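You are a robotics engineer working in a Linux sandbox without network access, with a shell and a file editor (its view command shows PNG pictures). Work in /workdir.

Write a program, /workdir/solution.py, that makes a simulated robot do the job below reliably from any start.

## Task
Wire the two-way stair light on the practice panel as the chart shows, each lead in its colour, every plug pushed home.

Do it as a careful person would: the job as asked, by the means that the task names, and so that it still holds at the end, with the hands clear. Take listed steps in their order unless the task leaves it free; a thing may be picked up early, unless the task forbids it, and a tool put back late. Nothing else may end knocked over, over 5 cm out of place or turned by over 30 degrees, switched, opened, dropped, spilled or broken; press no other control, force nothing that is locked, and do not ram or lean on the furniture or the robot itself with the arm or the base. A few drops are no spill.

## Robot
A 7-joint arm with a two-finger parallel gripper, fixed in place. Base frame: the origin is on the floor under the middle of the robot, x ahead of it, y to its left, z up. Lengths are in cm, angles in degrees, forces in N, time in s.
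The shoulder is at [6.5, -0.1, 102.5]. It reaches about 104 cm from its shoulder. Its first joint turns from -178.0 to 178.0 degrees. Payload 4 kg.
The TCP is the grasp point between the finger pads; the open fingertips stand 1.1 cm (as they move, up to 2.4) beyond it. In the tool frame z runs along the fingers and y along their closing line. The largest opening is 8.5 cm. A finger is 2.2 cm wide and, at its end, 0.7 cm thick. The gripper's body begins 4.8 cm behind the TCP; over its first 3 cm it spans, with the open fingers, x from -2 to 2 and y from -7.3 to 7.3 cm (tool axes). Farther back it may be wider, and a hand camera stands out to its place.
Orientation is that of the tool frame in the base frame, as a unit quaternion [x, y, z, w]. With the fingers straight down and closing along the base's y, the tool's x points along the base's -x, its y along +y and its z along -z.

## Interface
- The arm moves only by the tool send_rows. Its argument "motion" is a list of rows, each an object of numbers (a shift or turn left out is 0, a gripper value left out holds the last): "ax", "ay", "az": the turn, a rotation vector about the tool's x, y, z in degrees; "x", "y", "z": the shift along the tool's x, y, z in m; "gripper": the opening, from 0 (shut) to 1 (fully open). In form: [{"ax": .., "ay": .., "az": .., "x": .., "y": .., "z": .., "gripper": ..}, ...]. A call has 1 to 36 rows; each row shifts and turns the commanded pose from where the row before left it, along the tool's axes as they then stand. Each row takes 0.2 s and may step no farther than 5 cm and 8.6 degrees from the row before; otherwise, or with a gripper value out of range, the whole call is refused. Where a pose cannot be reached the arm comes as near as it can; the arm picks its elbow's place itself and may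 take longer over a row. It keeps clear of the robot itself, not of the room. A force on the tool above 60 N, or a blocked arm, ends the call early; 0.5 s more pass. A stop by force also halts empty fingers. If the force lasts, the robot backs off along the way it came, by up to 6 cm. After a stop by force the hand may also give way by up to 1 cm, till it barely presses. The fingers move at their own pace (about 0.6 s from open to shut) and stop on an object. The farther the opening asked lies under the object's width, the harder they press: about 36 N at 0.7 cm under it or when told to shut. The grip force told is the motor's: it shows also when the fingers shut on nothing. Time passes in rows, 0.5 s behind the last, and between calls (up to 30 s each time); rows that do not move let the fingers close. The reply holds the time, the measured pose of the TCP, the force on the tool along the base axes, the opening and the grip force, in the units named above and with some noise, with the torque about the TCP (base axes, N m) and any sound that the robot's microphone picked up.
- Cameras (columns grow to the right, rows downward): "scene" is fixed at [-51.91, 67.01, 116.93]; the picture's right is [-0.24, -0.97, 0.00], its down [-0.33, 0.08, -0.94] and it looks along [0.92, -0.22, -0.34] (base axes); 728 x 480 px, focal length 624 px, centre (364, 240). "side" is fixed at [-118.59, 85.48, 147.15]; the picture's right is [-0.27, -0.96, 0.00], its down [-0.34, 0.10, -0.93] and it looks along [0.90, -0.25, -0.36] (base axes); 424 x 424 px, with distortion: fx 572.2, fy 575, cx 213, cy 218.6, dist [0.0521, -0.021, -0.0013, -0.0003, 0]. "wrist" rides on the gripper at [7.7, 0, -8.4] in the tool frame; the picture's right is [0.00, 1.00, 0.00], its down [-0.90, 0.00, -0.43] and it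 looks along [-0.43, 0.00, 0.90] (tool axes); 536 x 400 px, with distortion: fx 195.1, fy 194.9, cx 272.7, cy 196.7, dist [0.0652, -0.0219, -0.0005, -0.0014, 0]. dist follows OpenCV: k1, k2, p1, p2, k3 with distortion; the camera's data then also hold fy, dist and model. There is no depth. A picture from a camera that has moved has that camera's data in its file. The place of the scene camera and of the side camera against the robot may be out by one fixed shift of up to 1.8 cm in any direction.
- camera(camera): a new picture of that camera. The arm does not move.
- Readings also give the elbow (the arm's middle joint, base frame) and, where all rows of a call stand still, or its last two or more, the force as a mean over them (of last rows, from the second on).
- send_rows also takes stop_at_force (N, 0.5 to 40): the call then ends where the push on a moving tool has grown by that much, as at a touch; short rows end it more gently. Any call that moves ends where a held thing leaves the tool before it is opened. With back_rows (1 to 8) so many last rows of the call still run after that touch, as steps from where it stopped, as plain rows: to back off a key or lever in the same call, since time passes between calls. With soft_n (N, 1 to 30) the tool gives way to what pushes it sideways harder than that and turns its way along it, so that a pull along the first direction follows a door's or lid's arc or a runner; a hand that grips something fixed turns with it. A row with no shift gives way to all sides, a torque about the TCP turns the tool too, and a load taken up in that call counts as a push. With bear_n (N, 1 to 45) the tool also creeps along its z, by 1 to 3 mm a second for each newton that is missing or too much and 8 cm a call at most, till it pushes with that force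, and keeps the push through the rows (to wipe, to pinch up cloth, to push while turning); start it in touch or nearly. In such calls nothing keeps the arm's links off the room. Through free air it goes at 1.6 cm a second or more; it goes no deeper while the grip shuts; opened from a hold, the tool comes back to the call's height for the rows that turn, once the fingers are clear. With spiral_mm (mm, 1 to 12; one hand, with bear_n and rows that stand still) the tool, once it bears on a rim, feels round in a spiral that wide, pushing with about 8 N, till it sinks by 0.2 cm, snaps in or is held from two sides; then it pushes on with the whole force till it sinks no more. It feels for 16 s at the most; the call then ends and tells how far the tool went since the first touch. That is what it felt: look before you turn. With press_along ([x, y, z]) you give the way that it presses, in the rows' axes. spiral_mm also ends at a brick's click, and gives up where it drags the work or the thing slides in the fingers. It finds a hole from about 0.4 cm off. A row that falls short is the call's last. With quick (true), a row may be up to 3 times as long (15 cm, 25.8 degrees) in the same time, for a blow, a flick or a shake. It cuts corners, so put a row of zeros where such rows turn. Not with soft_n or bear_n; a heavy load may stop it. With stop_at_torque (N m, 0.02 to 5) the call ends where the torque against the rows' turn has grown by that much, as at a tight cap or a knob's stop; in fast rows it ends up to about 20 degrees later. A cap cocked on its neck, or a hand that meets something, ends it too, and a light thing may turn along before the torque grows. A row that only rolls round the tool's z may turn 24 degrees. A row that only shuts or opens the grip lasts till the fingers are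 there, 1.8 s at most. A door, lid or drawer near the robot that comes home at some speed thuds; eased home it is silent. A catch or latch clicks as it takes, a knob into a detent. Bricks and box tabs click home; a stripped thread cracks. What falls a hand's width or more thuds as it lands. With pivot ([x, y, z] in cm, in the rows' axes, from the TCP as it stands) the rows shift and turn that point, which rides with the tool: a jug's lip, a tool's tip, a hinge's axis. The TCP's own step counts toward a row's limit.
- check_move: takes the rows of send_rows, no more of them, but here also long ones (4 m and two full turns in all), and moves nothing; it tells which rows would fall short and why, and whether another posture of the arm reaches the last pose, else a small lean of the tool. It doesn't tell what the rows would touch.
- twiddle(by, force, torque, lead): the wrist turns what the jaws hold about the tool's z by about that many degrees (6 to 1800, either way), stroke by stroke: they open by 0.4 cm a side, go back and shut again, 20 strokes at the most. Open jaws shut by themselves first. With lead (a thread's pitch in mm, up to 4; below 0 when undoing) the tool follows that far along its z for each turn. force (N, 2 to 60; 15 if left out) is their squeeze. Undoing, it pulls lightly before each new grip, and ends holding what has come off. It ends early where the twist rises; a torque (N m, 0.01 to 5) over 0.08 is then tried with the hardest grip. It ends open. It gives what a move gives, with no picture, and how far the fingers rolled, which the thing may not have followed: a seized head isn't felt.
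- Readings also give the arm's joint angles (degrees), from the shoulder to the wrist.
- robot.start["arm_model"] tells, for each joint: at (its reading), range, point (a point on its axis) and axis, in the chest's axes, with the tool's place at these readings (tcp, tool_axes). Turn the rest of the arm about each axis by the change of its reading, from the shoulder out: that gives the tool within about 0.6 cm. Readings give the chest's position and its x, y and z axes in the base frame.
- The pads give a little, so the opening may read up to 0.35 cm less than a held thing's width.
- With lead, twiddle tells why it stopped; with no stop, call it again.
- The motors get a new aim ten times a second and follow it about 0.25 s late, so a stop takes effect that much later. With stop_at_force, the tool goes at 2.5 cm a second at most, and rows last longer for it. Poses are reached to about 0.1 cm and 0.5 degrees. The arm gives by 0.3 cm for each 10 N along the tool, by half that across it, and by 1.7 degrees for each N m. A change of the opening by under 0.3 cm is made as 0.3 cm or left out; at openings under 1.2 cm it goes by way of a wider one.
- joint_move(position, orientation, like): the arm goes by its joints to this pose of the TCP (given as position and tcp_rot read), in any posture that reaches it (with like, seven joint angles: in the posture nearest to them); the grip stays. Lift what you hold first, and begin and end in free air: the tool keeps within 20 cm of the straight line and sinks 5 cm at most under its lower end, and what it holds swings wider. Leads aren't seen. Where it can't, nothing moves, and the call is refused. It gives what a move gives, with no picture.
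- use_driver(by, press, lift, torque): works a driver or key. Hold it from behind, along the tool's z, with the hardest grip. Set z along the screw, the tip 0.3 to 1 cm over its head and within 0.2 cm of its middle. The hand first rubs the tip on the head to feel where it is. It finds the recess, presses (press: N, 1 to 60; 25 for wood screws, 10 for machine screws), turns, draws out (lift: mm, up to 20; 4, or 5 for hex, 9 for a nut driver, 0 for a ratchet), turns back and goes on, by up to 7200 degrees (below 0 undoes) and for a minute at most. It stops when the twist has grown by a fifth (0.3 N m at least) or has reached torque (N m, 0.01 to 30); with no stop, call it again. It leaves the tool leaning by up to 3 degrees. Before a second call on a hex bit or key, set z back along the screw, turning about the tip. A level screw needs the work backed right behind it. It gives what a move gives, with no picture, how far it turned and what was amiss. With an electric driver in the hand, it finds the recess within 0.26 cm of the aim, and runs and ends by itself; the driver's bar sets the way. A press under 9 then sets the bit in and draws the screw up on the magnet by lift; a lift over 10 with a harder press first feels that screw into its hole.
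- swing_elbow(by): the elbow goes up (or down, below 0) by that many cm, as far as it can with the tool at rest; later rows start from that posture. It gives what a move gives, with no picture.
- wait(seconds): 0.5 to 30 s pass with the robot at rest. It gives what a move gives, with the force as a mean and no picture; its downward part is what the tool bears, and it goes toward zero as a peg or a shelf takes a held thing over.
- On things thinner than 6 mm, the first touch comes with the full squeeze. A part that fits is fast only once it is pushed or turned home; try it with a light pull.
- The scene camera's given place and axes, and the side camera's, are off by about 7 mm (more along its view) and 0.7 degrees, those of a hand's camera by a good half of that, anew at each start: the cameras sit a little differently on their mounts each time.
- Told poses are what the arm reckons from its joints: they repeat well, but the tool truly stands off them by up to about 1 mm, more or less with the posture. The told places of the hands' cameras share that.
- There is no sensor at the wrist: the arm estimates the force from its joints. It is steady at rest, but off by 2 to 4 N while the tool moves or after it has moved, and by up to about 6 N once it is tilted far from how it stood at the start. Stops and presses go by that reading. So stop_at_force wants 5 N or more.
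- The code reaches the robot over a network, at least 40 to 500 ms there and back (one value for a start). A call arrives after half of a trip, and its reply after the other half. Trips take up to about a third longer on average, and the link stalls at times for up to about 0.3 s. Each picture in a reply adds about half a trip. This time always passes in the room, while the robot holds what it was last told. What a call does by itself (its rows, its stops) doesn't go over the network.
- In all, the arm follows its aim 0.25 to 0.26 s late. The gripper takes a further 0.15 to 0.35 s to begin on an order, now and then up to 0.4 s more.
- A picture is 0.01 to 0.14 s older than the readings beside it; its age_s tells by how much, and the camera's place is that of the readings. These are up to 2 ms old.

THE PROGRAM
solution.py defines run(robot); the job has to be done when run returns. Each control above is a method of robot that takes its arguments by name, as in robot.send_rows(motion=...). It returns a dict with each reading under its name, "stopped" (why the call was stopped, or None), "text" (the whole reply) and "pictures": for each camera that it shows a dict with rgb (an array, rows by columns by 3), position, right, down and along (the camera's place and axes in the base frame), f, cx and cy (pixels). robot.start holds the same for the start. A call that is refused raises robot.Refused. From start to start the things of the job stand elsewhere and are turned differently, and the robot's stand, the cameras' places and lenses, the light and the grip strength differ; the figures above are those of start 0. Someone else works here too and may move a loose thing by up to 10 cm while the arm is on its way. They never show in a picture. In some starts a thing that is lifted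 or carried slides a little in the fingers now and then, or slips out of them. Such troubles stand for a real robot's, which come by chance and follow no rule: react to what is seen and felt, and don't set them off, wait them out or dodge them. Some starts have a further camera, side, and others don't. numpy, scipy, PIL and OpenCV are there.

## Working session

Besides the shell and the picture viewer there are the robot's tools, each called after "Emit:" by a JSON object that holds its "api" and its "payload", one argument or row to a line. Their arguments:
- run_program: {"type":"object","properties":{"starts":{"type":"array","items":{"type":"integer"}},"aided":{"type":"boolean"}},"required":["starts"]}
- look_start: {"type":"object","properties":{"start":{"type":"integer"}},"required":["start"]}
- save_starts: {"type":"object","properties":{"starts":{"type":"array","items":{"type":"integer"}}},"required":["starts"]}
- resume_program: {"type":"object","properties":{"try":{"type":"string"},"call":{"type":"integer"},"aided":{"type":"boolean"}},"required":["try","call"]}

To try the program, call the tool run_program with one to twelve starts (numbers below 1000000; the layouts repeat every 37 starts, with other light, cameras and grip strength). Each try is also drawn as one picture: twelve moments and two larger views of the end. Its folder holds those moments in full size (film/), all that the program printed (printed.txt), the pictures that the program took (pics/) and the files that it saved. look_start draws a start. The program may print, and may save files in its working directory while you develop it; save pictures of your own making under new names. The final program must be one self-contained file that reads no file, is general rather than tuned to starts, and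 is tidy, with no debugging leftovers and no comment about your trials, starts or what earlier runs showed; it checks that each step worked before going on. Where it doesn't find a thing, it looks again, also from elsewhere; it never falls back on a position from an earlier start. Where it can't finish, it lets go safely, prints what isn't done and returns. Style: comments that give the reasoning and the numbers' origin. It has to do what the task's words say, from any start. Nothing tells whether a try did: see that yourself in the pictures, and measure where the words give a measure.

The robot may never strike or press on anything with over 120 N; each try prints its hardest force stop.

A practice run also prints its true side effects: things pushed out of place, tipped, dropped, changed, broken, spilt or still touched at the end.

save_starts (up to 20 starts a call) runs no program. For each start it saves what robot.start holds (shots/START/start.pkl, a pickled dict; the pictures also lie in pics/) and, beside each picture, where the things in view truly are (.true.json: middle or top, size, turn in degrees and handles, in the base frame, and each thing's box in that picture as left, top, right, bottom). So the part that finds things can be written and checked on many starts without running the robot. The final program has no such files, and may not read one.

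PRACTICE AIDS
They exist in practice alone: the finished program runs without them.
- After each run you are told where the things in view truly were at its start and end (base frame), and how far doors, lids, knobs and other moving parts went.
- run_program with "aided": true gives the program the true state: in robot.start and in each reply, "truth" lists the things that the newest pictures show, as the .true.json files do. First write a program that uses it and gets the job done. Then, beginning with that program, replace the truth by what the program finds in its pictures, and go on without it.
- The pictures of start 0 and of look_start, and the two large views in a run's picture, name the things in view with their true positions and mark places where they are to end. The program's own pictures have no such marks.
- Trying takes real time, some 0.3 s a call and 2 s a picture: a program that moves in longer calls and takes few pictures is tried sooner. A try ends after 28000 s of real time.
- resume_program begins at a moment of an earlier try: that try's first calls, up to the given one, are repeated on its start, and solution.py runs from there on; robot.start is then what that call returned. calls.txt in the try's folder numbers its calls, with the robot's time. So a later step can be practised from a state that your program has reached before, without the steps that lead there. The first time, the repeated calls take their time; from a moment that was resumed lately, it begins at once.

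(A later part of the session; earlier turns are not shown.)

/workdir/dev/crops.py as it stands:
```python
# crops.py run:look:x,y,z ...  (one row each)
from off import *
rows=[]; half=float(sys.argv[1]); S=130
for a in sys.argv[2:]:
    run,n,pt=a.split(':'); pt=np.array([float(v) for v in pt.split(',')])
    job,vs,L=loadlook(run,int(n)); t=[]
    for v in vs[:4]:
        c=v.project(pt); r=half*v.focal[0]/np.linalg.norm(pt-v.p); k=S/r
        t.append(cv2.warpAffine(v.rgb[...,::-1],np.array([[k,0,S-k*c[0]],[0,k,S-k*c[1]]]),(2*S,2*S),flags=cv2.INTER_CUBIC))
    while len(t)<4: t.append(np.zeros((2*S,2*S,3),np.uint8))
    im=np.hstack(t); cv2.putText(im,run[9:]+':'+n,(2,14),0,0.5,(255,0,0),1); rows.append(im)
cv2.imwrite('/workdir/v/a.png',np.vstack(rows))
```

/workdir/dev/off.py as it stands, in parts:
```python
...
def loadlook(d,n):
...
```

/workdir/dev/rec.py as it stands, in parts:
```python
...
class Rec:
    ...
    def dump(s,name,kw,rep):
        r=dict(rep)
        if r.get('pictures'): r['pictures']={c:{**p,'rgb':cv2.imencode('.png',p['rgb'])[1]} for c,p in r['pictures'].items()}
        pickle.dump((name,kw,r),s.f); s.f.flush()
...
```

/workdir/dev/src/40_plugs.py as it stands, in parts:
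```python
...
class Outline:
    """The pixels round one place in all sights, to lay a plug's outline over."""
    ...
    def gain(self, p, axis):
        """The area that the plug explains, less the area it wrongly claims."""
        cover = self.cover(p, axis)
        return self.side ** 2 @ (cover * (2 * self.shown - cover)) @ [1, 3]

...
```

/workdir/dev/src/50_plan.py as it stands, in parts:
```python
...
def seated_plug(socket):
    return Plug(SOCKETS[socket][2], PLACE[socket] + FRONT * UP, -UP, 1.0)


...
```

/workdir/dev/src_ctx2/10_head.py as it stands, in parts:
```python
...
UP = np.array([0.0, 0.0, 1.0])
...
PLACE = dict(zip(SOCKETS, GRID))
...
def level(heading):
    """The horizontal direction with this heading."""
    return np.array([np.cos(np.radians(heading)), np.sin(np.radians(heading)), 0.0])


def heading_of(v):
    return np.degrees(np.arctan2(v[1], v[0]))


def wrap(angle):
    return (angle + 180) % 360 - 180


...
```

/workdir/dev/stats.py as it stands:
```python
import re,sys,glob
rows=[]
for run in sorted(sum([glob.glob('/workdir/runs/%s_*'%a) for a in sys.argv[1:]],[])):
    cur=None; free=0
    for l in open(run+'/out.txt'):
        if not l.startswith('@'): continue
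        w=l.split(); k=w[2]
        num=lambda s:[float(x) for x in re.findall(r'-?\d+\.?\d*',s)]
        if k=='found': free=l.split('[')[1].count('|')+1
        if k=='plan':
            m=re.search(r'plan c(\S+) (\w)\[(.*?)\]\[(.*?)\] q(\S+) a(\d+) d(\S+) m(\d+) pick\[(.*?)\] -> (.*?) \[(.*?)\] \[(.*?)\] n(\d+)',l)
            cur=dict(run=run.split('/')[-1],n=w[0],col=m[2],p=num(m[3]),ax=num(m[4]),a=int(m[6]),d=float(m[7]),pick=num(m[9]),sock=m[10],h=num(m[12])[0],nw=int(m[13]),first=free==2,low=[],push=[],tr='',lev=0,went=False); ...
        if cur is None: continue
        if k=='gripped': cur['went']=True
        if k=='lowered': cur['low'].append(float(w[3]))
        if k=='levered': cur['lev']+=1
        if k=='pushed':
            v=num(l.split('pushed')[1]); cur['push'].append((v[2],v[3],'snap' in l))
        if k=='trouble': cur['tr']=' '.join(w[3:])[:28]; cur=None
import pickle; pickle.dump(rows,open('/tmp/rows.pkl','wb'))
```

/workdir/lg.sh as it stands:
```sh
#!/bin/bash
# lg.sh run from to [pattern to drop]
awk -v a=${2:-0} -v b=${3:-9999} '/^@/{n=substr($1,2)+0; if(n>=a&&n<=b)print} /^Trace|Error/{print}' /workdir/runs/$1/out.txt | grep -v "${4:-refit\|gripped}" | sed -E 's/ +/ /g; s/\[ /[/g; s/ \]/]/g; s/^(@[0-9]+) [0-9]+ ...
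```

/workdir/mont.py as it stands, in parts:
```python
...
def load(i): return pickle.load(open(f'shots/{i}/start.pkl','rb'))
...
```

```bash
cd /workdir; W=150 bash lg.sh 019_start22 620 1200 "refit\|gaps\|pushed\|eased\|spiral\|lowered" | cut -c1-150 | grep -v "found.*\[\]$" | head -60
```

```text
@629 found [switch A 2 | switch B 2] [-14.05 -10.32 -3.33] [y[-13.9 -10.3 -3.3][0.99 -0.14 0] q0.88 | y[-14.5 -14.3 -3.3][0.99 -0.11 0] q0.87 | y[-24.
@629 plan c9.3 y[-24.5 -11.8 -3.4][-0.29 0.96 0.05] q0.72 a56 d0.5 m0 pick[-73 0 -37] -> switch A 2 [-1.4 -5.8 5.1] [50 0 56] n7
@636 gripped 1.31 [0.01 -0.01 0.02]
@641 levered 0.28 0.89
@656 trouble something is caught under the plug
@669 found [switch A 2 | switch B 2] [-24.1 -13.41 -0] [y[-0.1 -9.7 -3.3][0.89 -0.45 -0] q0.64 | y[-4.2 -8.9 -2.1][-0.78 0.62 -0.04] q0.56]
@683 found [switch A 2 | switch B 2] [-34 -2 -4] [y[-5.1 -9.1 -1.2][0.5 0.76 -0.42] q0.57]
@695 found [switch A 2 | switch B 2] [0 -12 -4] [y[-0.1 -9.7 -3.3][0.94 -0.34 -0] q0.63]
@739 found [switch A 2 | switch B 2] [-24.1 -13.41 -0] [y[-0.1 -9.7 -3.3][0.92 -0.4 -0] q0.66 | y[-2.3 -10.4 -2][0.53 -0.81 0.24] q0.63]
@759 found [switch A 2 | switch B 2] [-0.06 -9.72 -3.33] [y[-0.3 -9.3 -3.3][0.98 -0.21 -0] q0.63 | y[0.1 -10.1 -2.5][0.84 0.1 -0.53] q0.70 | y[2.7 5.9
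@759 plan c7.3 y[0.1 -10.1 -2.5][0.84 0.1 -0.53] q0.70 a64 d0.5 m0 pick[174 -20 8] -> switch A 2 [1.9 -5.3 4.8] [150 0 64] n7
@765 gripped 0.00 [-0.05 0.05 -0.12]
@767 trouble the fingers did not close on the plug alone
@780 found [switch A 2 | switch B 2] [0.01 -10.94 -0] [y[-0.3 -9.4 -3.3][0.97 -0.25 -0] q0.65]
@796 found [switch A 2 | switch B 2] [-34 -2 -4] [y[-14.2 -11.9 2.9][-0.69 -0.68 0.25] q0.67]
@815 found [switch A 2 | switch B 2] [0 -12 -4] [y[-0.1 -9.7 -3.3][0.95 -0.32 -0] q0.69]
@849 found [switch A 2 | switch B 2] [0.01 -10.94 -0] [y[-0.2 -9.6 -3.3][0.96 -0.29 -0] q0.66]
@849 plan c29.8 y[-0.2 -9.6 -3.3][0.96 -0.29 -0] q0.66 a135 d0.5 m35 pick[128 0 45] -> None [3.4 -15.4 -1.1] [165 0 45] n4
@857 gripped 0.00 [0.12 -0.22 0.45]
@859 trouble the fingers did not close on the plug alone
@878 found [switch A 2 | switch B 2] [0.79 -11.21 -0] [y[-0.7 -7.9 -2.7][0.96 -0.04 -0.27] q0.60]
@891 found [switch A 2 | switch B 2] [-34 -2 -4] [y[-2.1 -8.8 -2.4][0.75 -0.56 -0.34] q0.73]
@904 found [switch A 2 | switch B 2] [-2.1 -8.77 -2.4] [y[-0.8 -8 -2.6][0.98 -0.11 -0.19] q0.59]
@923 found [switch A 2 | switch B 2] [0 -12 -4] [y[-0.7 -7.9 -2.7][0.97 -0.08 -0.24] q0.57 | y[-0.6 -8.8 -2.5][0.83 -0.55 0.06] q0.62]
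@936 found [switch A 2 | switch B 2] [32 -2 -4] [y[19.2 -10 10.4][0.38 -0.43 0.82] q0.57]
@954 found [switch A 2 | switch B 2] [0.79 -11.21 -0] [y[-1 -8.2 -2.3][0.97 -0.17 -0.18] q0.55 | y[-0.7 -8.1 -3.3][0.98 0.18 -0] q0.66]
@954 trouble there is no way to take the plug
@972 found [switch A 2 | switch B 2] [-0.99 -8.2 -2.34] [y[-0.8 -8 -2.6][0.98 -0.12 -0.15] q0.60 | y[-2.8 -8.4 -1.6][-0.92 0.3 0.24] q0.64]
@997 found [switch A 2 | switch B 2] [0 -12 -4] [y[-0.7 -7.9 -2.8][0.97 -0.08 -0.23] q0.58 | y[-0.7 -8.2 -1.6][0.53 0.29 0.8] q0.59]
@1014 found [switch A 2 | switch B 2] [32 -2 -4] [y[0.2 -8.2 -1.4][-0.88 0.43 0.18] q0.64]
@1034 found [switch A 2 | switch B 2] [-0.99 -8.2 -2.34] [y[-0.5 -8.7 -2.8][0.92 -0.29 -0.25] q0.60 | y[2.9 7.8 4.8][-0.18 0.7 -0.69] q0.61]
@1034 trouble there is no way to take the plug
@1046 found [switch A 2 | switch B 2] [-0.54 -8.71 -2.77] [y[-0.6 -8.6 -2.8][0.92 -0.29 -0.25] q0.55]
@1059 found [switch A 2 | switch B 2] [-34 -2 -4] [y[-13.8 -10.6 2.9][0.71 0.62 -0.33] q0.70]
@1078 found [switch A 2 | switch B 2] [0 -12 -4] [y[-0.6 -8.6 -2.8][0.92 -0.34 -0.2] q0.56]
@1108 found [switch A 2 | switch B 2] [-0.54 -8.71 -2.77] [y[-0.8 -7.9 -2.7][0.97 -0.09 -0.21] q0.59 | y[-2.6 -8.3 -1.2][-0.85 0.3 0.43] q0.62]
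@1108 plan c11.4 y[-2.6 -8.3 -1.2][-0.85 0.3 0.43] q0.62 a120 d0.5 m0 pick[-56 51 -14] -> None [-2.9 -12.8 -1] [-15 0 30] n4
@1117 plan c11.4 y[-2.6 -8.3 -1.2][-0.85 0.3 0.43] q0.62 a120 d0.5 m1 pick[124 -51 14] -> None [-2.9 -12.8 -1] [165 0 -30] n4
@1123 gripped 0.00 [-0.36 -0.26 0.28]
@1125 trouble the fingers did not close on the plug alone
@1138 found [switch A 2 | switch B 2] [-3.96 -9.8 -0] [y[-0.7 -8.4 -2.9][0.94 -0.24 -0.24] q0.61 | y[-0.2 -9.5 -3.3][0.75 -0.66 -0] q0.70 | y[-1.4 -9.
@1150 found [switch A 2 | switch B 2] [-34 -2 -4] [y[-3.7 -9.6 -1.6][-0.44 -0.87 0.24] q0.68]
@1163 found [switch A 2 | switch B 2] [0 -12 -4] [y[-0.7 -8.3 -2.8][0.94 -0.2 -0.29] q0.63 | y[-0.3 -9.4 -3.3][0.73 -0.68 -0] q0.69]
@1188 found [switch A 2 | switch B 2] [-3.96 -9.8 -0] [y[-0.6 -8.4 -2.9][0.94 -0.21 -0.26] q0.64 | y[-0.3 -9.4 -3.3][0.77 -0.64 -0] q0.67]
@1188 plan c17.6 y[-0.3 -9.4 -3.3][0.77 -0.64 -0] q0.67 a135 d0.5 m1 pick[-40 0 -45] -> None [5 -16 -1.1] [-45 0 -45] n4
@1200 gripped 0.00 [0.13 -0.18 0.89]
```

```bash
cd /workdir/dev; python crops.py 11 019_start22:629:-18,-12,-3 019_start22:669:-2,-9,-2 019_start22:954:-1,-9,-2; W=170 bash ../lg.sh 019_start22 540 630 "refit\|gaps\|pushed\|eased\|spiral\|lowered\|gripped" | cut -c1-250;  W=170 bash ../lg.sh 019_start22 1200 1345 "refit\|gaps\|pushed\|eased\|spiral\|lowered\|gripped\|found" 
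```

```text
@545 found [switch A 1] [5.92 -7 -1] [y[8.9 -7.9 -2.5][-0.9 0.21 -0.38] q0.90 | y[-14.6 -14.3 -3.3][1 -0.09 0] q0.84 | y[-14.1 -10.3 -3.3][0.98 -0.17 0] q0.86]
@545 plan c3.8 y[7.4 0 1.2][0 0 -1] q1.00 a64 d1.1 m0 pick[54 0 64] -> switch B 1 [8.4 -1.2 5.3] [130 0 64] n7
@572 found [switch A 1] [5.92 -7 -1] [y[9.8 -8 -2.1][-0.82 -0.2 -0.54] q0.92 | y[-14.6 -14.2 -3.3][1 -0.09 0] q0.85 | y[-14.1 -10.3 -3.3][0.99 -0.17 0] q0.87 | y[-24.2 -1
@572 plan c13.4 y[9.8 -8 -2.1][-0.82 -0.2 -0.54] q0.92 a60 d0.5 m36 pick[-92 -20 -44] -> None [10.2 -13 0.3] [-165 0 -0] n4
@581 trouble the fingers did not close on the plug alone
@595 found [switch A 1] [10.52 -9.75 0] [y[9 -8.1 -2.1][-0.82 -0.21 -0.54] q0.95 | y[-14.1 -10.3 -3.3][0.98 -0.19 0] q0.87 | y[-14.7 -14.3 -3.3][1 -0.07 0] q0.84]
@595 plan c8.1 y[9 -8.1 -2.1][-0.82 -0.21 -0.54] q0.95 a48 d0.5 m0 pick[73 53 22] -> switch A 1 [-0.4 -2 5.4] [80 0 48] n5
@629 found [switch A 2 | switch B 2] [-14.05 -10.32 -3.33] [y[-13.9 -10.3 -3.3][0.99 -0.14 0] q0.88 | y[-14.5 -14.3 -3.3][0.99 -0.11 0] q0.87 | y[-24.5 -11.8 -3.4][-0.29 
@629 plan c9.3 y[-24.5 -11.8 -3.4][-0.29 0.96 0.05] q0.72 a56 d0.5 m0 pick[-73 0 -37] -> switch A 2 [-1.4 -5.8 5.1] [50 0 56] n7
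@1202 trouble the fingers did not close on the plug alone
@1214 plan c12.1 y[-0.6 -9.4 -2.9][0.78 -0.52 -0.35] q0.77 a135 d0.5 m0 pick[146 0 65] -> None [1.3 -15.7 -1.1] [150 0 45] n4
@1223 trouble the plug did not arrive: stopped in row 3: the held thing left the tool
@1239 plan c13.6 y[-0.6 -9.5 -3][0.73 -0.64 -0.22] q0.71 a135 d0.5 m0 pick[139 0 58] -> None [1 -16 -1.1] [135 0 45] n4
@1271 plan c6.5 y[-0.4 -15.7 -3.3][0.77 -0.63 0] q0.80 a72 d0.5 m0 pick[141 0 -18] -> switch A 2 [1.4 -5.8 4.5] [130 0 72] n7
@1299 plan c3.5 y[2.5 -1.7 1.8][0.48 0.64 -0.6] q0.81 a64 d0.5 m0 pick[-160 -37 22] -> switch B 2 [9 -5.6 4.8] [140 0 64] n5
@1336 plan c5.2 b[-27.2 -15.9 -3.3][-0.22 -0.98 0] q0.87 a64 d0.5 m0 pick[77 0 -26] -> supply N [-15.2 -2.1 4.8] [80 0 64] n5
```

View /workdir/v/a.png

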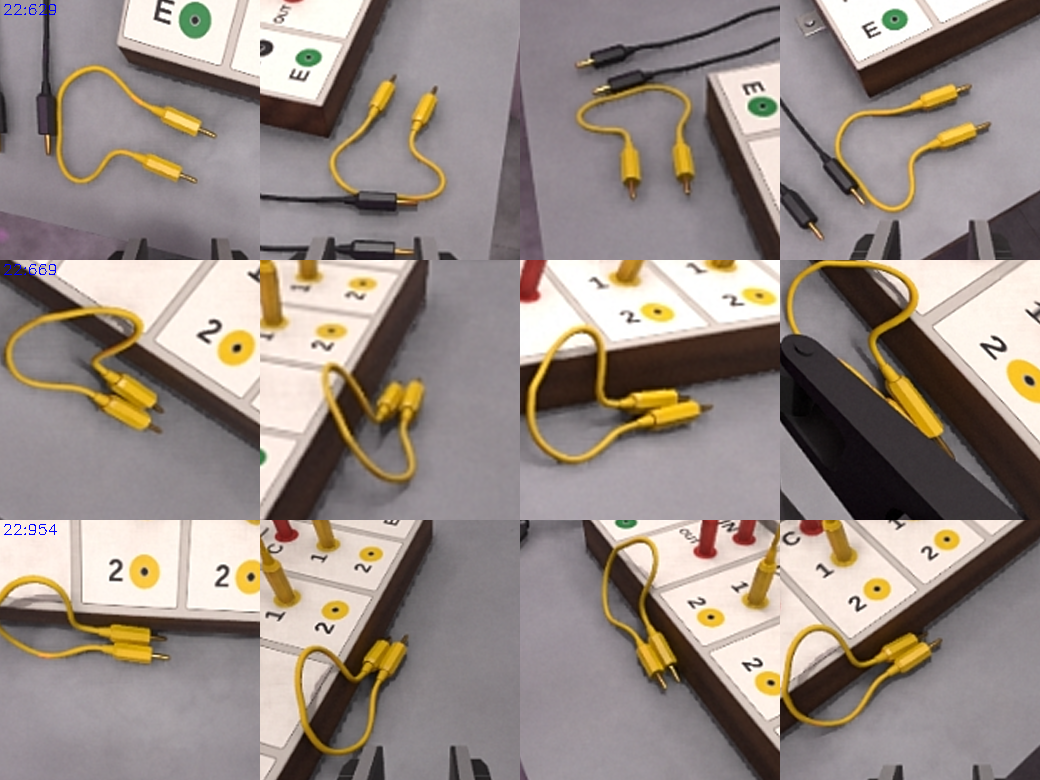

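```bash
cd /workdir/dev; cat off.py | head -40; cat > hi.py <<'EOF'
from off import *
import glob,os
def rise(vs,s):
    pl=seated_plug(s); o=Outline(vs,pl.colour,pl.p); zs=np.arange(-0.4,0.8,0.05)
    g=[o.gain(pl.p+z*UP,pl.axis) for z in zs]; return zs[np.argmax(g)]
run=sys.argv[1]
for f in sorted(glob.glob('/workdir/runs/%s/look*.pkl'%run),key=lambda f:int(f.split('look')[1][:-4]))[int(sys.argv[2]):]:
    n=int(f.split('look')[1][:-4]); job,vs,L=loadlook(run,n)
    if np.linalg.norm(L['centre'][:2])>16: continue
    print(n,' '.join('%s:%.2f'%(s.replace('switch ','').replace(' ',''),rise(vs,s)) for s in L['seated']))
EOF
python hi.py 019_start26 8; python crops.py 3.5 019_start26:292:-7.4,0,1.5 019_start26:$(ls ../runs/019_start26/look*.pkl | tail -1 | sed 's/.*look//;s/.pkl//'):-7.4,0,1.5
```

```text
# offline helpers
import glob, pickle, json, sys, time
for f in sorted(glob.glob('/workdir/dev/src/*.py')): exec(compile(open(f).read(),f,'exec'))
np.set_printoptions(precision=2, suppress=True, linewidth=200)
def mkview(d):
    v=View.__new__(View); v.__dict__.update(d); v.told=Pose(*v.told); return v
def survey(s):
    vs,mount,o,h=pickle.load(open(f'/workdir/runs/008_start{s}/views.pkl','rb'))
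    return [mkview(d).place(mount,o,turn('Z',h)) for d in vs],o,h
def truth(s,o,h):
    out={}
    for f in glob.glob(f'/workdir/shots/{s}/pics/*.true.json'):
        d=json.load(open(f)); d=d if isinstance(d,list) else d.get('things',d)
        for t in d:
            if 'plug' in t['name']: out[tuple(t['centre'])]=(t['name'].split()[0],(np.array(t['centre'])-o)@turn('Z',h),level(t['yaw']-90-h))
    return list(out.values())
def records(d):
    f=open(f'/workdir/runs/{d}/rec.pkl','rb'); out=[]
    while True:
        try: out.append(pickle.load(f))
        except EOFError: return out
def loadlook(d,n):
    L=pickle.load(open(f'/workdir/runs/{d}/look{n:03d}.pkl','rb'))
    class Rb: pass
    rb=Rb(); rb.start=L['reading']; job=Job(rb); job.arm.set_frame(L['origin'],heading_of(L['axes'][:,0])); job.chart=Pose(*L['chart']); job.seated=list(L['seated']); job.clutter=L['clutter']; job.mount=L['mount']
    job.loose={c:[Plug(*p) for p in l] for c,l in L['loose'].items()}
    vs=[]
    for d in L['views']:
        v=Sight.__new__(Sight); v.__dict__.update(d); v.rgb=cv2.imdecode(d['rgb'],1); v.told=Pose(*v.told); vs.append(v.analyse(job.chart))
    return job,vs,L
def frame(s):
    st=pickle.load(open(f'/workdir/shots/{s}/start.pkl','rb')); m=match_panel(View(st['pictures']['wrist'])); o=m.origin.copy(); o[2]=78; return o,turn('Z',round(m.heading/45)*45),st
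292 supplyL:-0.20 fuseIN:-0.30 BC:-0.25 lampL:-0.40 fuseOUT:-0.40
361 supplyL:-0.30 fuseIN:-0.40 BC:-0.40 lampL:-0.30 fuseOUT:-0.10 AC:-0.40 B1:-0.40
428 supplyL:-0.15 fuseIN:-0.35 BC:-0.40 lampL:-0.40 fuseOUT:-0.15 AC:-0.40 B1:-0.15 A1:-0.40 A2:-0.40
603 supplyL:-0.40 fuseIN:-0.40 BC:-0.40 lampL:-0.40 fuseOUT:-0.35 AC:-0.40 B1:-0.35 A1:-0.40 A2:-0.40 B2:-0.40 supplyN:-0.40 lampN:-0.40 lampE:-0.40 supplyE:-0.40
```

View /workdir/v/a.png

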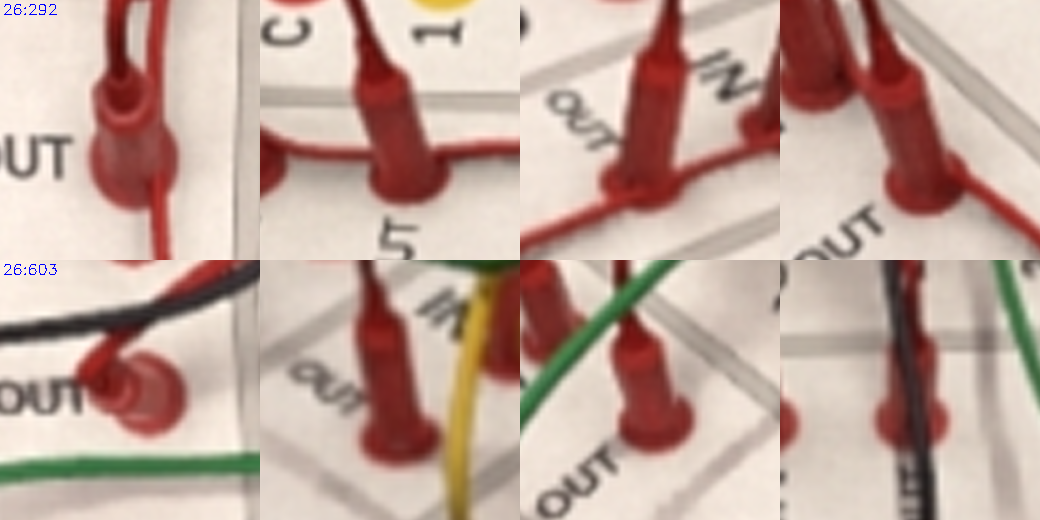

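```bash
cd /workdir/dev; python stats.py 019 018; python - <<'EOF'
import pickle,collections,numpy as np
R=[r for r in pickle.load(open('/tmp/rows.pkl','rb')) if r['push']]
ins=lambda r:r['ax'][2]<-0.9 and r['p'][2]>1
kind=lambda r:('sock' if ins(r) else ('long' if r['col'] in 'bg' else 'short')+('1' if r['first'] else '2'))
out=[]
for r in R:
    P=r['push']; s=[i for i,p in enumerate(P) if p[2]]
    if not s: continue
    i=s[0]
    if i==0: out.append((9,r)); continue
    out.append((P[i][1]-P[i-1][1],r))
print(np.histogram([o[0] for o in out],[0,.1,.15,.2,.25,.3,.35,.4,.45,.5,.6,.7,1,10]))
for j,r in sorted(out,key=lambda o:o[0])[:34]:
    print('%.2f'%j,r['run'][4:],r['n'],kind(r),'d%.1f'%r['d'],r['sock'],r['low'],' '.join('%.0f/%.2f%s'%(f,d,'*'*s) for f,d,s in r['push']),r['tr'][:14])
EOF
```

```text
(array([ 1,  2,  5,  6, 10,  6, 21, 42, 37, 45,  8,  6,  5]), array([ 0.  ,  0.1 ,  0.15,  0.2 ,  0.25,  0.3 ,  0.35,  0.4 ,  0.45,
        0.5 ,  0.6 ,  0.7 ,  1.  , 10.  ]))
0.07 start17 @257 short1 d0.5 fuse OUT [0.56] 13/1.08 17/1.14 23/1.33 30/1.34 36/1.50 42/1.57* something is c
0.11 start21 @877 short2 d1.1 switch B 2 [0.66] 12/1.35 20/1.44 25/1.46 30/1.55 34/1.66* something is c
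0.13 start17 @138 short2 d0.8 supply L [0.57] 12/1.08 18/1.07 20/1.49 27/1.62* 
0.16 start17 @340 sock d1.1 fuse OUT [0.3] 12/0.77 19/0.84 20/1.10 28/1.26* 
0.17 start12 @260 short1 d0.5 switch A 2 [0.52] 13/1.05 19/1.12 26/1.17 32/1.18 32/1.46 40/1.63* 
0.18 start19 @452 long1 d0.5 supply N [0.73] 7/1.00 14/1.30 22/1.48* 
0.18 start25 @182 short2 d1.1 switch B C [-0.1] 10/0.85 17/1.00 19/1.34 29/1.52* 
0.19 start18 @511 short1 d0.5 switch B 2 [0.58] 11/1.16 14/1.45 23/1.64* 
0.21 start16 @360 short2 d0.8 switch B 2 [0.6] 15/1.03 16/1.31 22/1.52* 
0.21 start22 @508 short1 d1.1 switch B 1 [0.49] 11/1.13 17/1.14 17/1.33 30/1.54* 
0.21 start22 @206 short2 d0.8 lamp L [0.46] 11/1.03 18/1.02 18/1.39 29/1.60* 
0.21 start26 @260 short1 d0.5 fuse OUT [0.71] 10/0.95 18/1.13 24/1.34* 
0.23 start19 @363 short2 d1.1 switch A 1 [0.61] 13/1.08 18/1.09 22/1.43 28/1.66* 
0.23 start22 @545 sock d1.1 switch B 1 [0.62] 11/1.43 15/1.66* 
0.25 start11 @300 short2 d0.8 switch B 2 [0.52] 14/0.98 19/0.98 21/1.33 28/1.58* 
0.25 start25 @239 short1 d0.5 fuse OUT [0.62] 11/0.95 15/1.25 23/1.50* 
0.25 start25 @368 short1 d0.5 switch A 2 [0.58] 15/1.14 15/1.37 23/1.62* 
0.25 start26 @467 long1 d0.5 supply N [0.77] 9/1.14 17/1.39* 
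0.26 start21 @114 short2 d1.1 supply L [0.1] 9/0.93 9/1.34 20/1.60* 
0.27 start21 @388 sock d1.1 switch B C [0.46] 10/1.04 16/1.12 20/1.34 26/1.61* 
0.28 start16 @211 short2 d1.1 switch A C [0.63] 13/1.17 14/1.45* 
0.28 start4 @62 short1 d0.5 fuse IN [-0.03] 12/0.93 20/0.93 19/1.32 27/1.60* 
0.29 start16 @112 short1 d0.5 switch B C [0.56] 14/1.02 14/1.24 22/1.53* 
0.30 start24 @473 long2 d0.5 supply E [0.64] 12/1.35 16/1.65* 
0.30 start16 @241 short1 d0.5 switch B 1 [0.68] 13/1.29 14/1.59* 
0.31 start21 @911 short2 d0.5 switch B 2 [0.75] 9/1.16 15/1.38 20/1.69* 
0.32 start8 @355 short2 d1.1 switch B 2 [0.7] 6/1.00 17/1.18 20/1.50* 
0.34 start17 @442 short2 d1.1 switch A 1 [0.69] 13/1.18 15/1.52* 
0.34 start19 @55 short1 d0.5 supply L [0.61] 12/1.02 17/1.08 24/1.20 26/1.54* 
0.35 start24 @260 short1 d0.5 switch A 1 [0.7] 12/1.32 14/1.67* 
0.35 start23 @609 long1 d0.5 lamp E [0.66] 17/1.20 13/1.55* 
0.35 start4 @516 long2 d0.5 supply E [-0.07] 10/0.98 18/1.13 20/1.48* 
0.36 start17 @711 long2 d0.5 lamp N [0.64] 12/1.09 13/1.45* 
0.36 start16 @326 short1 d0.5 switch A 2 [0.55] 12/1.18 14/1.54* 
```

```bash
cd /workdir/dev; python stats.py 012 013 019; cat > pinch.py <<'EOF'
from off import *
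R=pickle.load(open('/tmp/rows.pkl','rb')); out=[]
for r in R:
    if r['col'] not in 'ry' or not r['first'] or not r['low'] or r['p'][2]>-3: continue
    n=int(r['n'][1:]); ns=sorted(int(f.split('look')[1][:-4]) for f in glob.glob('/workdir/runs/%s/look*.pkl'%r['run']))
    later=[k for k in ns if k>n]
    if len(later)<2: continue
    ld=lambda k:pickle.load(open('/workdir/runs/%s/look%03d.pkl'%(r['run'],k),'rb'))
    ci=0 if r['col']=='r' else 1
    c0=ld(later[0])['clutter']; c0=c0[c0[:,4]==ci]; p=np.array(r['p']); ahead=level(r['pick'][0]); left=np.cross(UP,ahead)
    loc=np.c_[(c0[:,:3]-p)@ahead,(c0[:,:3]-p)@left]; m=(c0[:,2]<-2)&(loc[:,0]>-3)&(loc[:,0]<14)&(abs(loc[:,1])<7)
    side=np.average(loc[m,1],weights=c0[m,3]) if m.any() else 0
    P=PLACE[r['sock']]; spot=np.array([np.clip(P[0],-10,9),-12,0]); off=wrap(r['h']-heading_of(P-spot))
    d=None; arch=None
    if not r['tr']:
        c=ld(later[1])['clutter']; c=c[(c[:,4]==ci)&(c[:,3]>0.04)]; rr=np.linalg.norm(c[:,:2]-P[:2],axis=1)
        oth=[PLACE[s] for s in ld(later[1])['seated'] if s!=r['sock']]
        far=np.all([np.linalg.norm(c[:,:2]-q[:2],axis=1)>1.6 for q in oth],0) if oth else True
        m=(c[:,2]<1.6)&(rr>1.35)&far; d=rr[m].min() if m.any() else 20
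        m=(c[:,2]>4.2)&(rr<4); arch=wrap(heading_of(c[m,:3].mean(0)-P)-r['h']) if m.any() else 0
    p_=r['push']; pin=bool(r['tr']) and len(p_)>2 and p_[2][1]>0.9
    out.append((side,off,d,arch,pin,r))
pickle.dump(out,open('/tmp/pinch.pkl','wb'))
for sg in (1,-1):
    print('side',sg)
    for lo,hi in ((-90,-45),(-45,-25),(-25,-8),(-8,8),(8,25),(25,45),(45,90)):
        s=[o for o in out if o[0]*sg>0 and lo<=o[1]<hi]
        print(' ',lo,hi,'n',len(s),'pinch',sum(o[4] for o in s),'other',sum(bool(o[5]['tr']) and not o[4] for o in s),'d',' '.join('%.0f'%o[2] for o in sorted([o for o in s if o[2]],key=lambda o:o[2])),'arch',' '.join('%.0f'%o[3] for o in s if o[2]))
EOF
python pinch.py
```

```text
side 1
  -90 -45 n 21 pinch 0 other 3 d 1 1 2 2 2 2 2 3 4 4 4 4 5 6 7 8 10 12 arch 3 160 98 -6 -13 -40 21 14 -5 8 -14 -0 -3 130 -21 -5 -66 16
  -45 -25 n 15 pinch 5 other 0 d 1 1 2 2 2 3 5 6 10 10 arch 48 87 -2 -60 26 -117 9 56 13 -60
  -25 -8 n 7 pinch 0 other 0 d 4 4 5 6 6 7 10 arch 23 37 -44 64 -80 45 19
  -8 8 n 12 pinch 0 other 0 d 2 4 5 6 6 7 7 7 8 8 8 11 arch 32 49 84 42 49 147 57 23 -51 172 46 47
  8 25 n 4 pinch 0 other 0 d 5 9 9 10 arch 6 109 47 10
  25 45 n 16 pinch 1 other 0 d 5 5 5 6 7 7 8 8 8 8 8 8 10 11 11 arch 28 26 95 -50 8 33 139 15 60 26 58 25 -22 67 7
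  45 90 n 12 pinch 1 other 0 d 1 2 5 8 8 8 11 11 12 12 13 arch 73 -120 1 13 -5 21 -91 -6 32 -92 13
side -1
  -90 -45 n 5 pinch 0 other 1 d 6 11 11 13 arch -93 -91 0 -39
  -45 -25 n 7 pinch 0 other 0 d 4 5 5 7 8 8 11 arch -26 -9 -2 -23 -60 5 -1
  -25 -8 n 3 pinch 0 other 0 d 8 10 10 arch -41 -75 -166
  -8 8 n 4 pinch 0 other 0 d 6 7 7 7 arch -42 -38 -62 -56
  8 25 n 17 pinch 0 other 6 d 4 5 5 5 5 6 7 7 8 8 8 arch 5 86 -61 -28 -29 -175 -73 -49 -81 80 -35
  25 45 n 13 pinch 2 other 1 d 2 2 2 2 2 3 4 4 4 6 arch -9 -46 -22 -145 -51 50 -8 -52 131 -126
  45 90 n 13 pinch 2 other 1 d 1 2 2 2 3 5 5 7 7 8 arch -31 12 34 -28 0 -68 33 -22 -37 19
```

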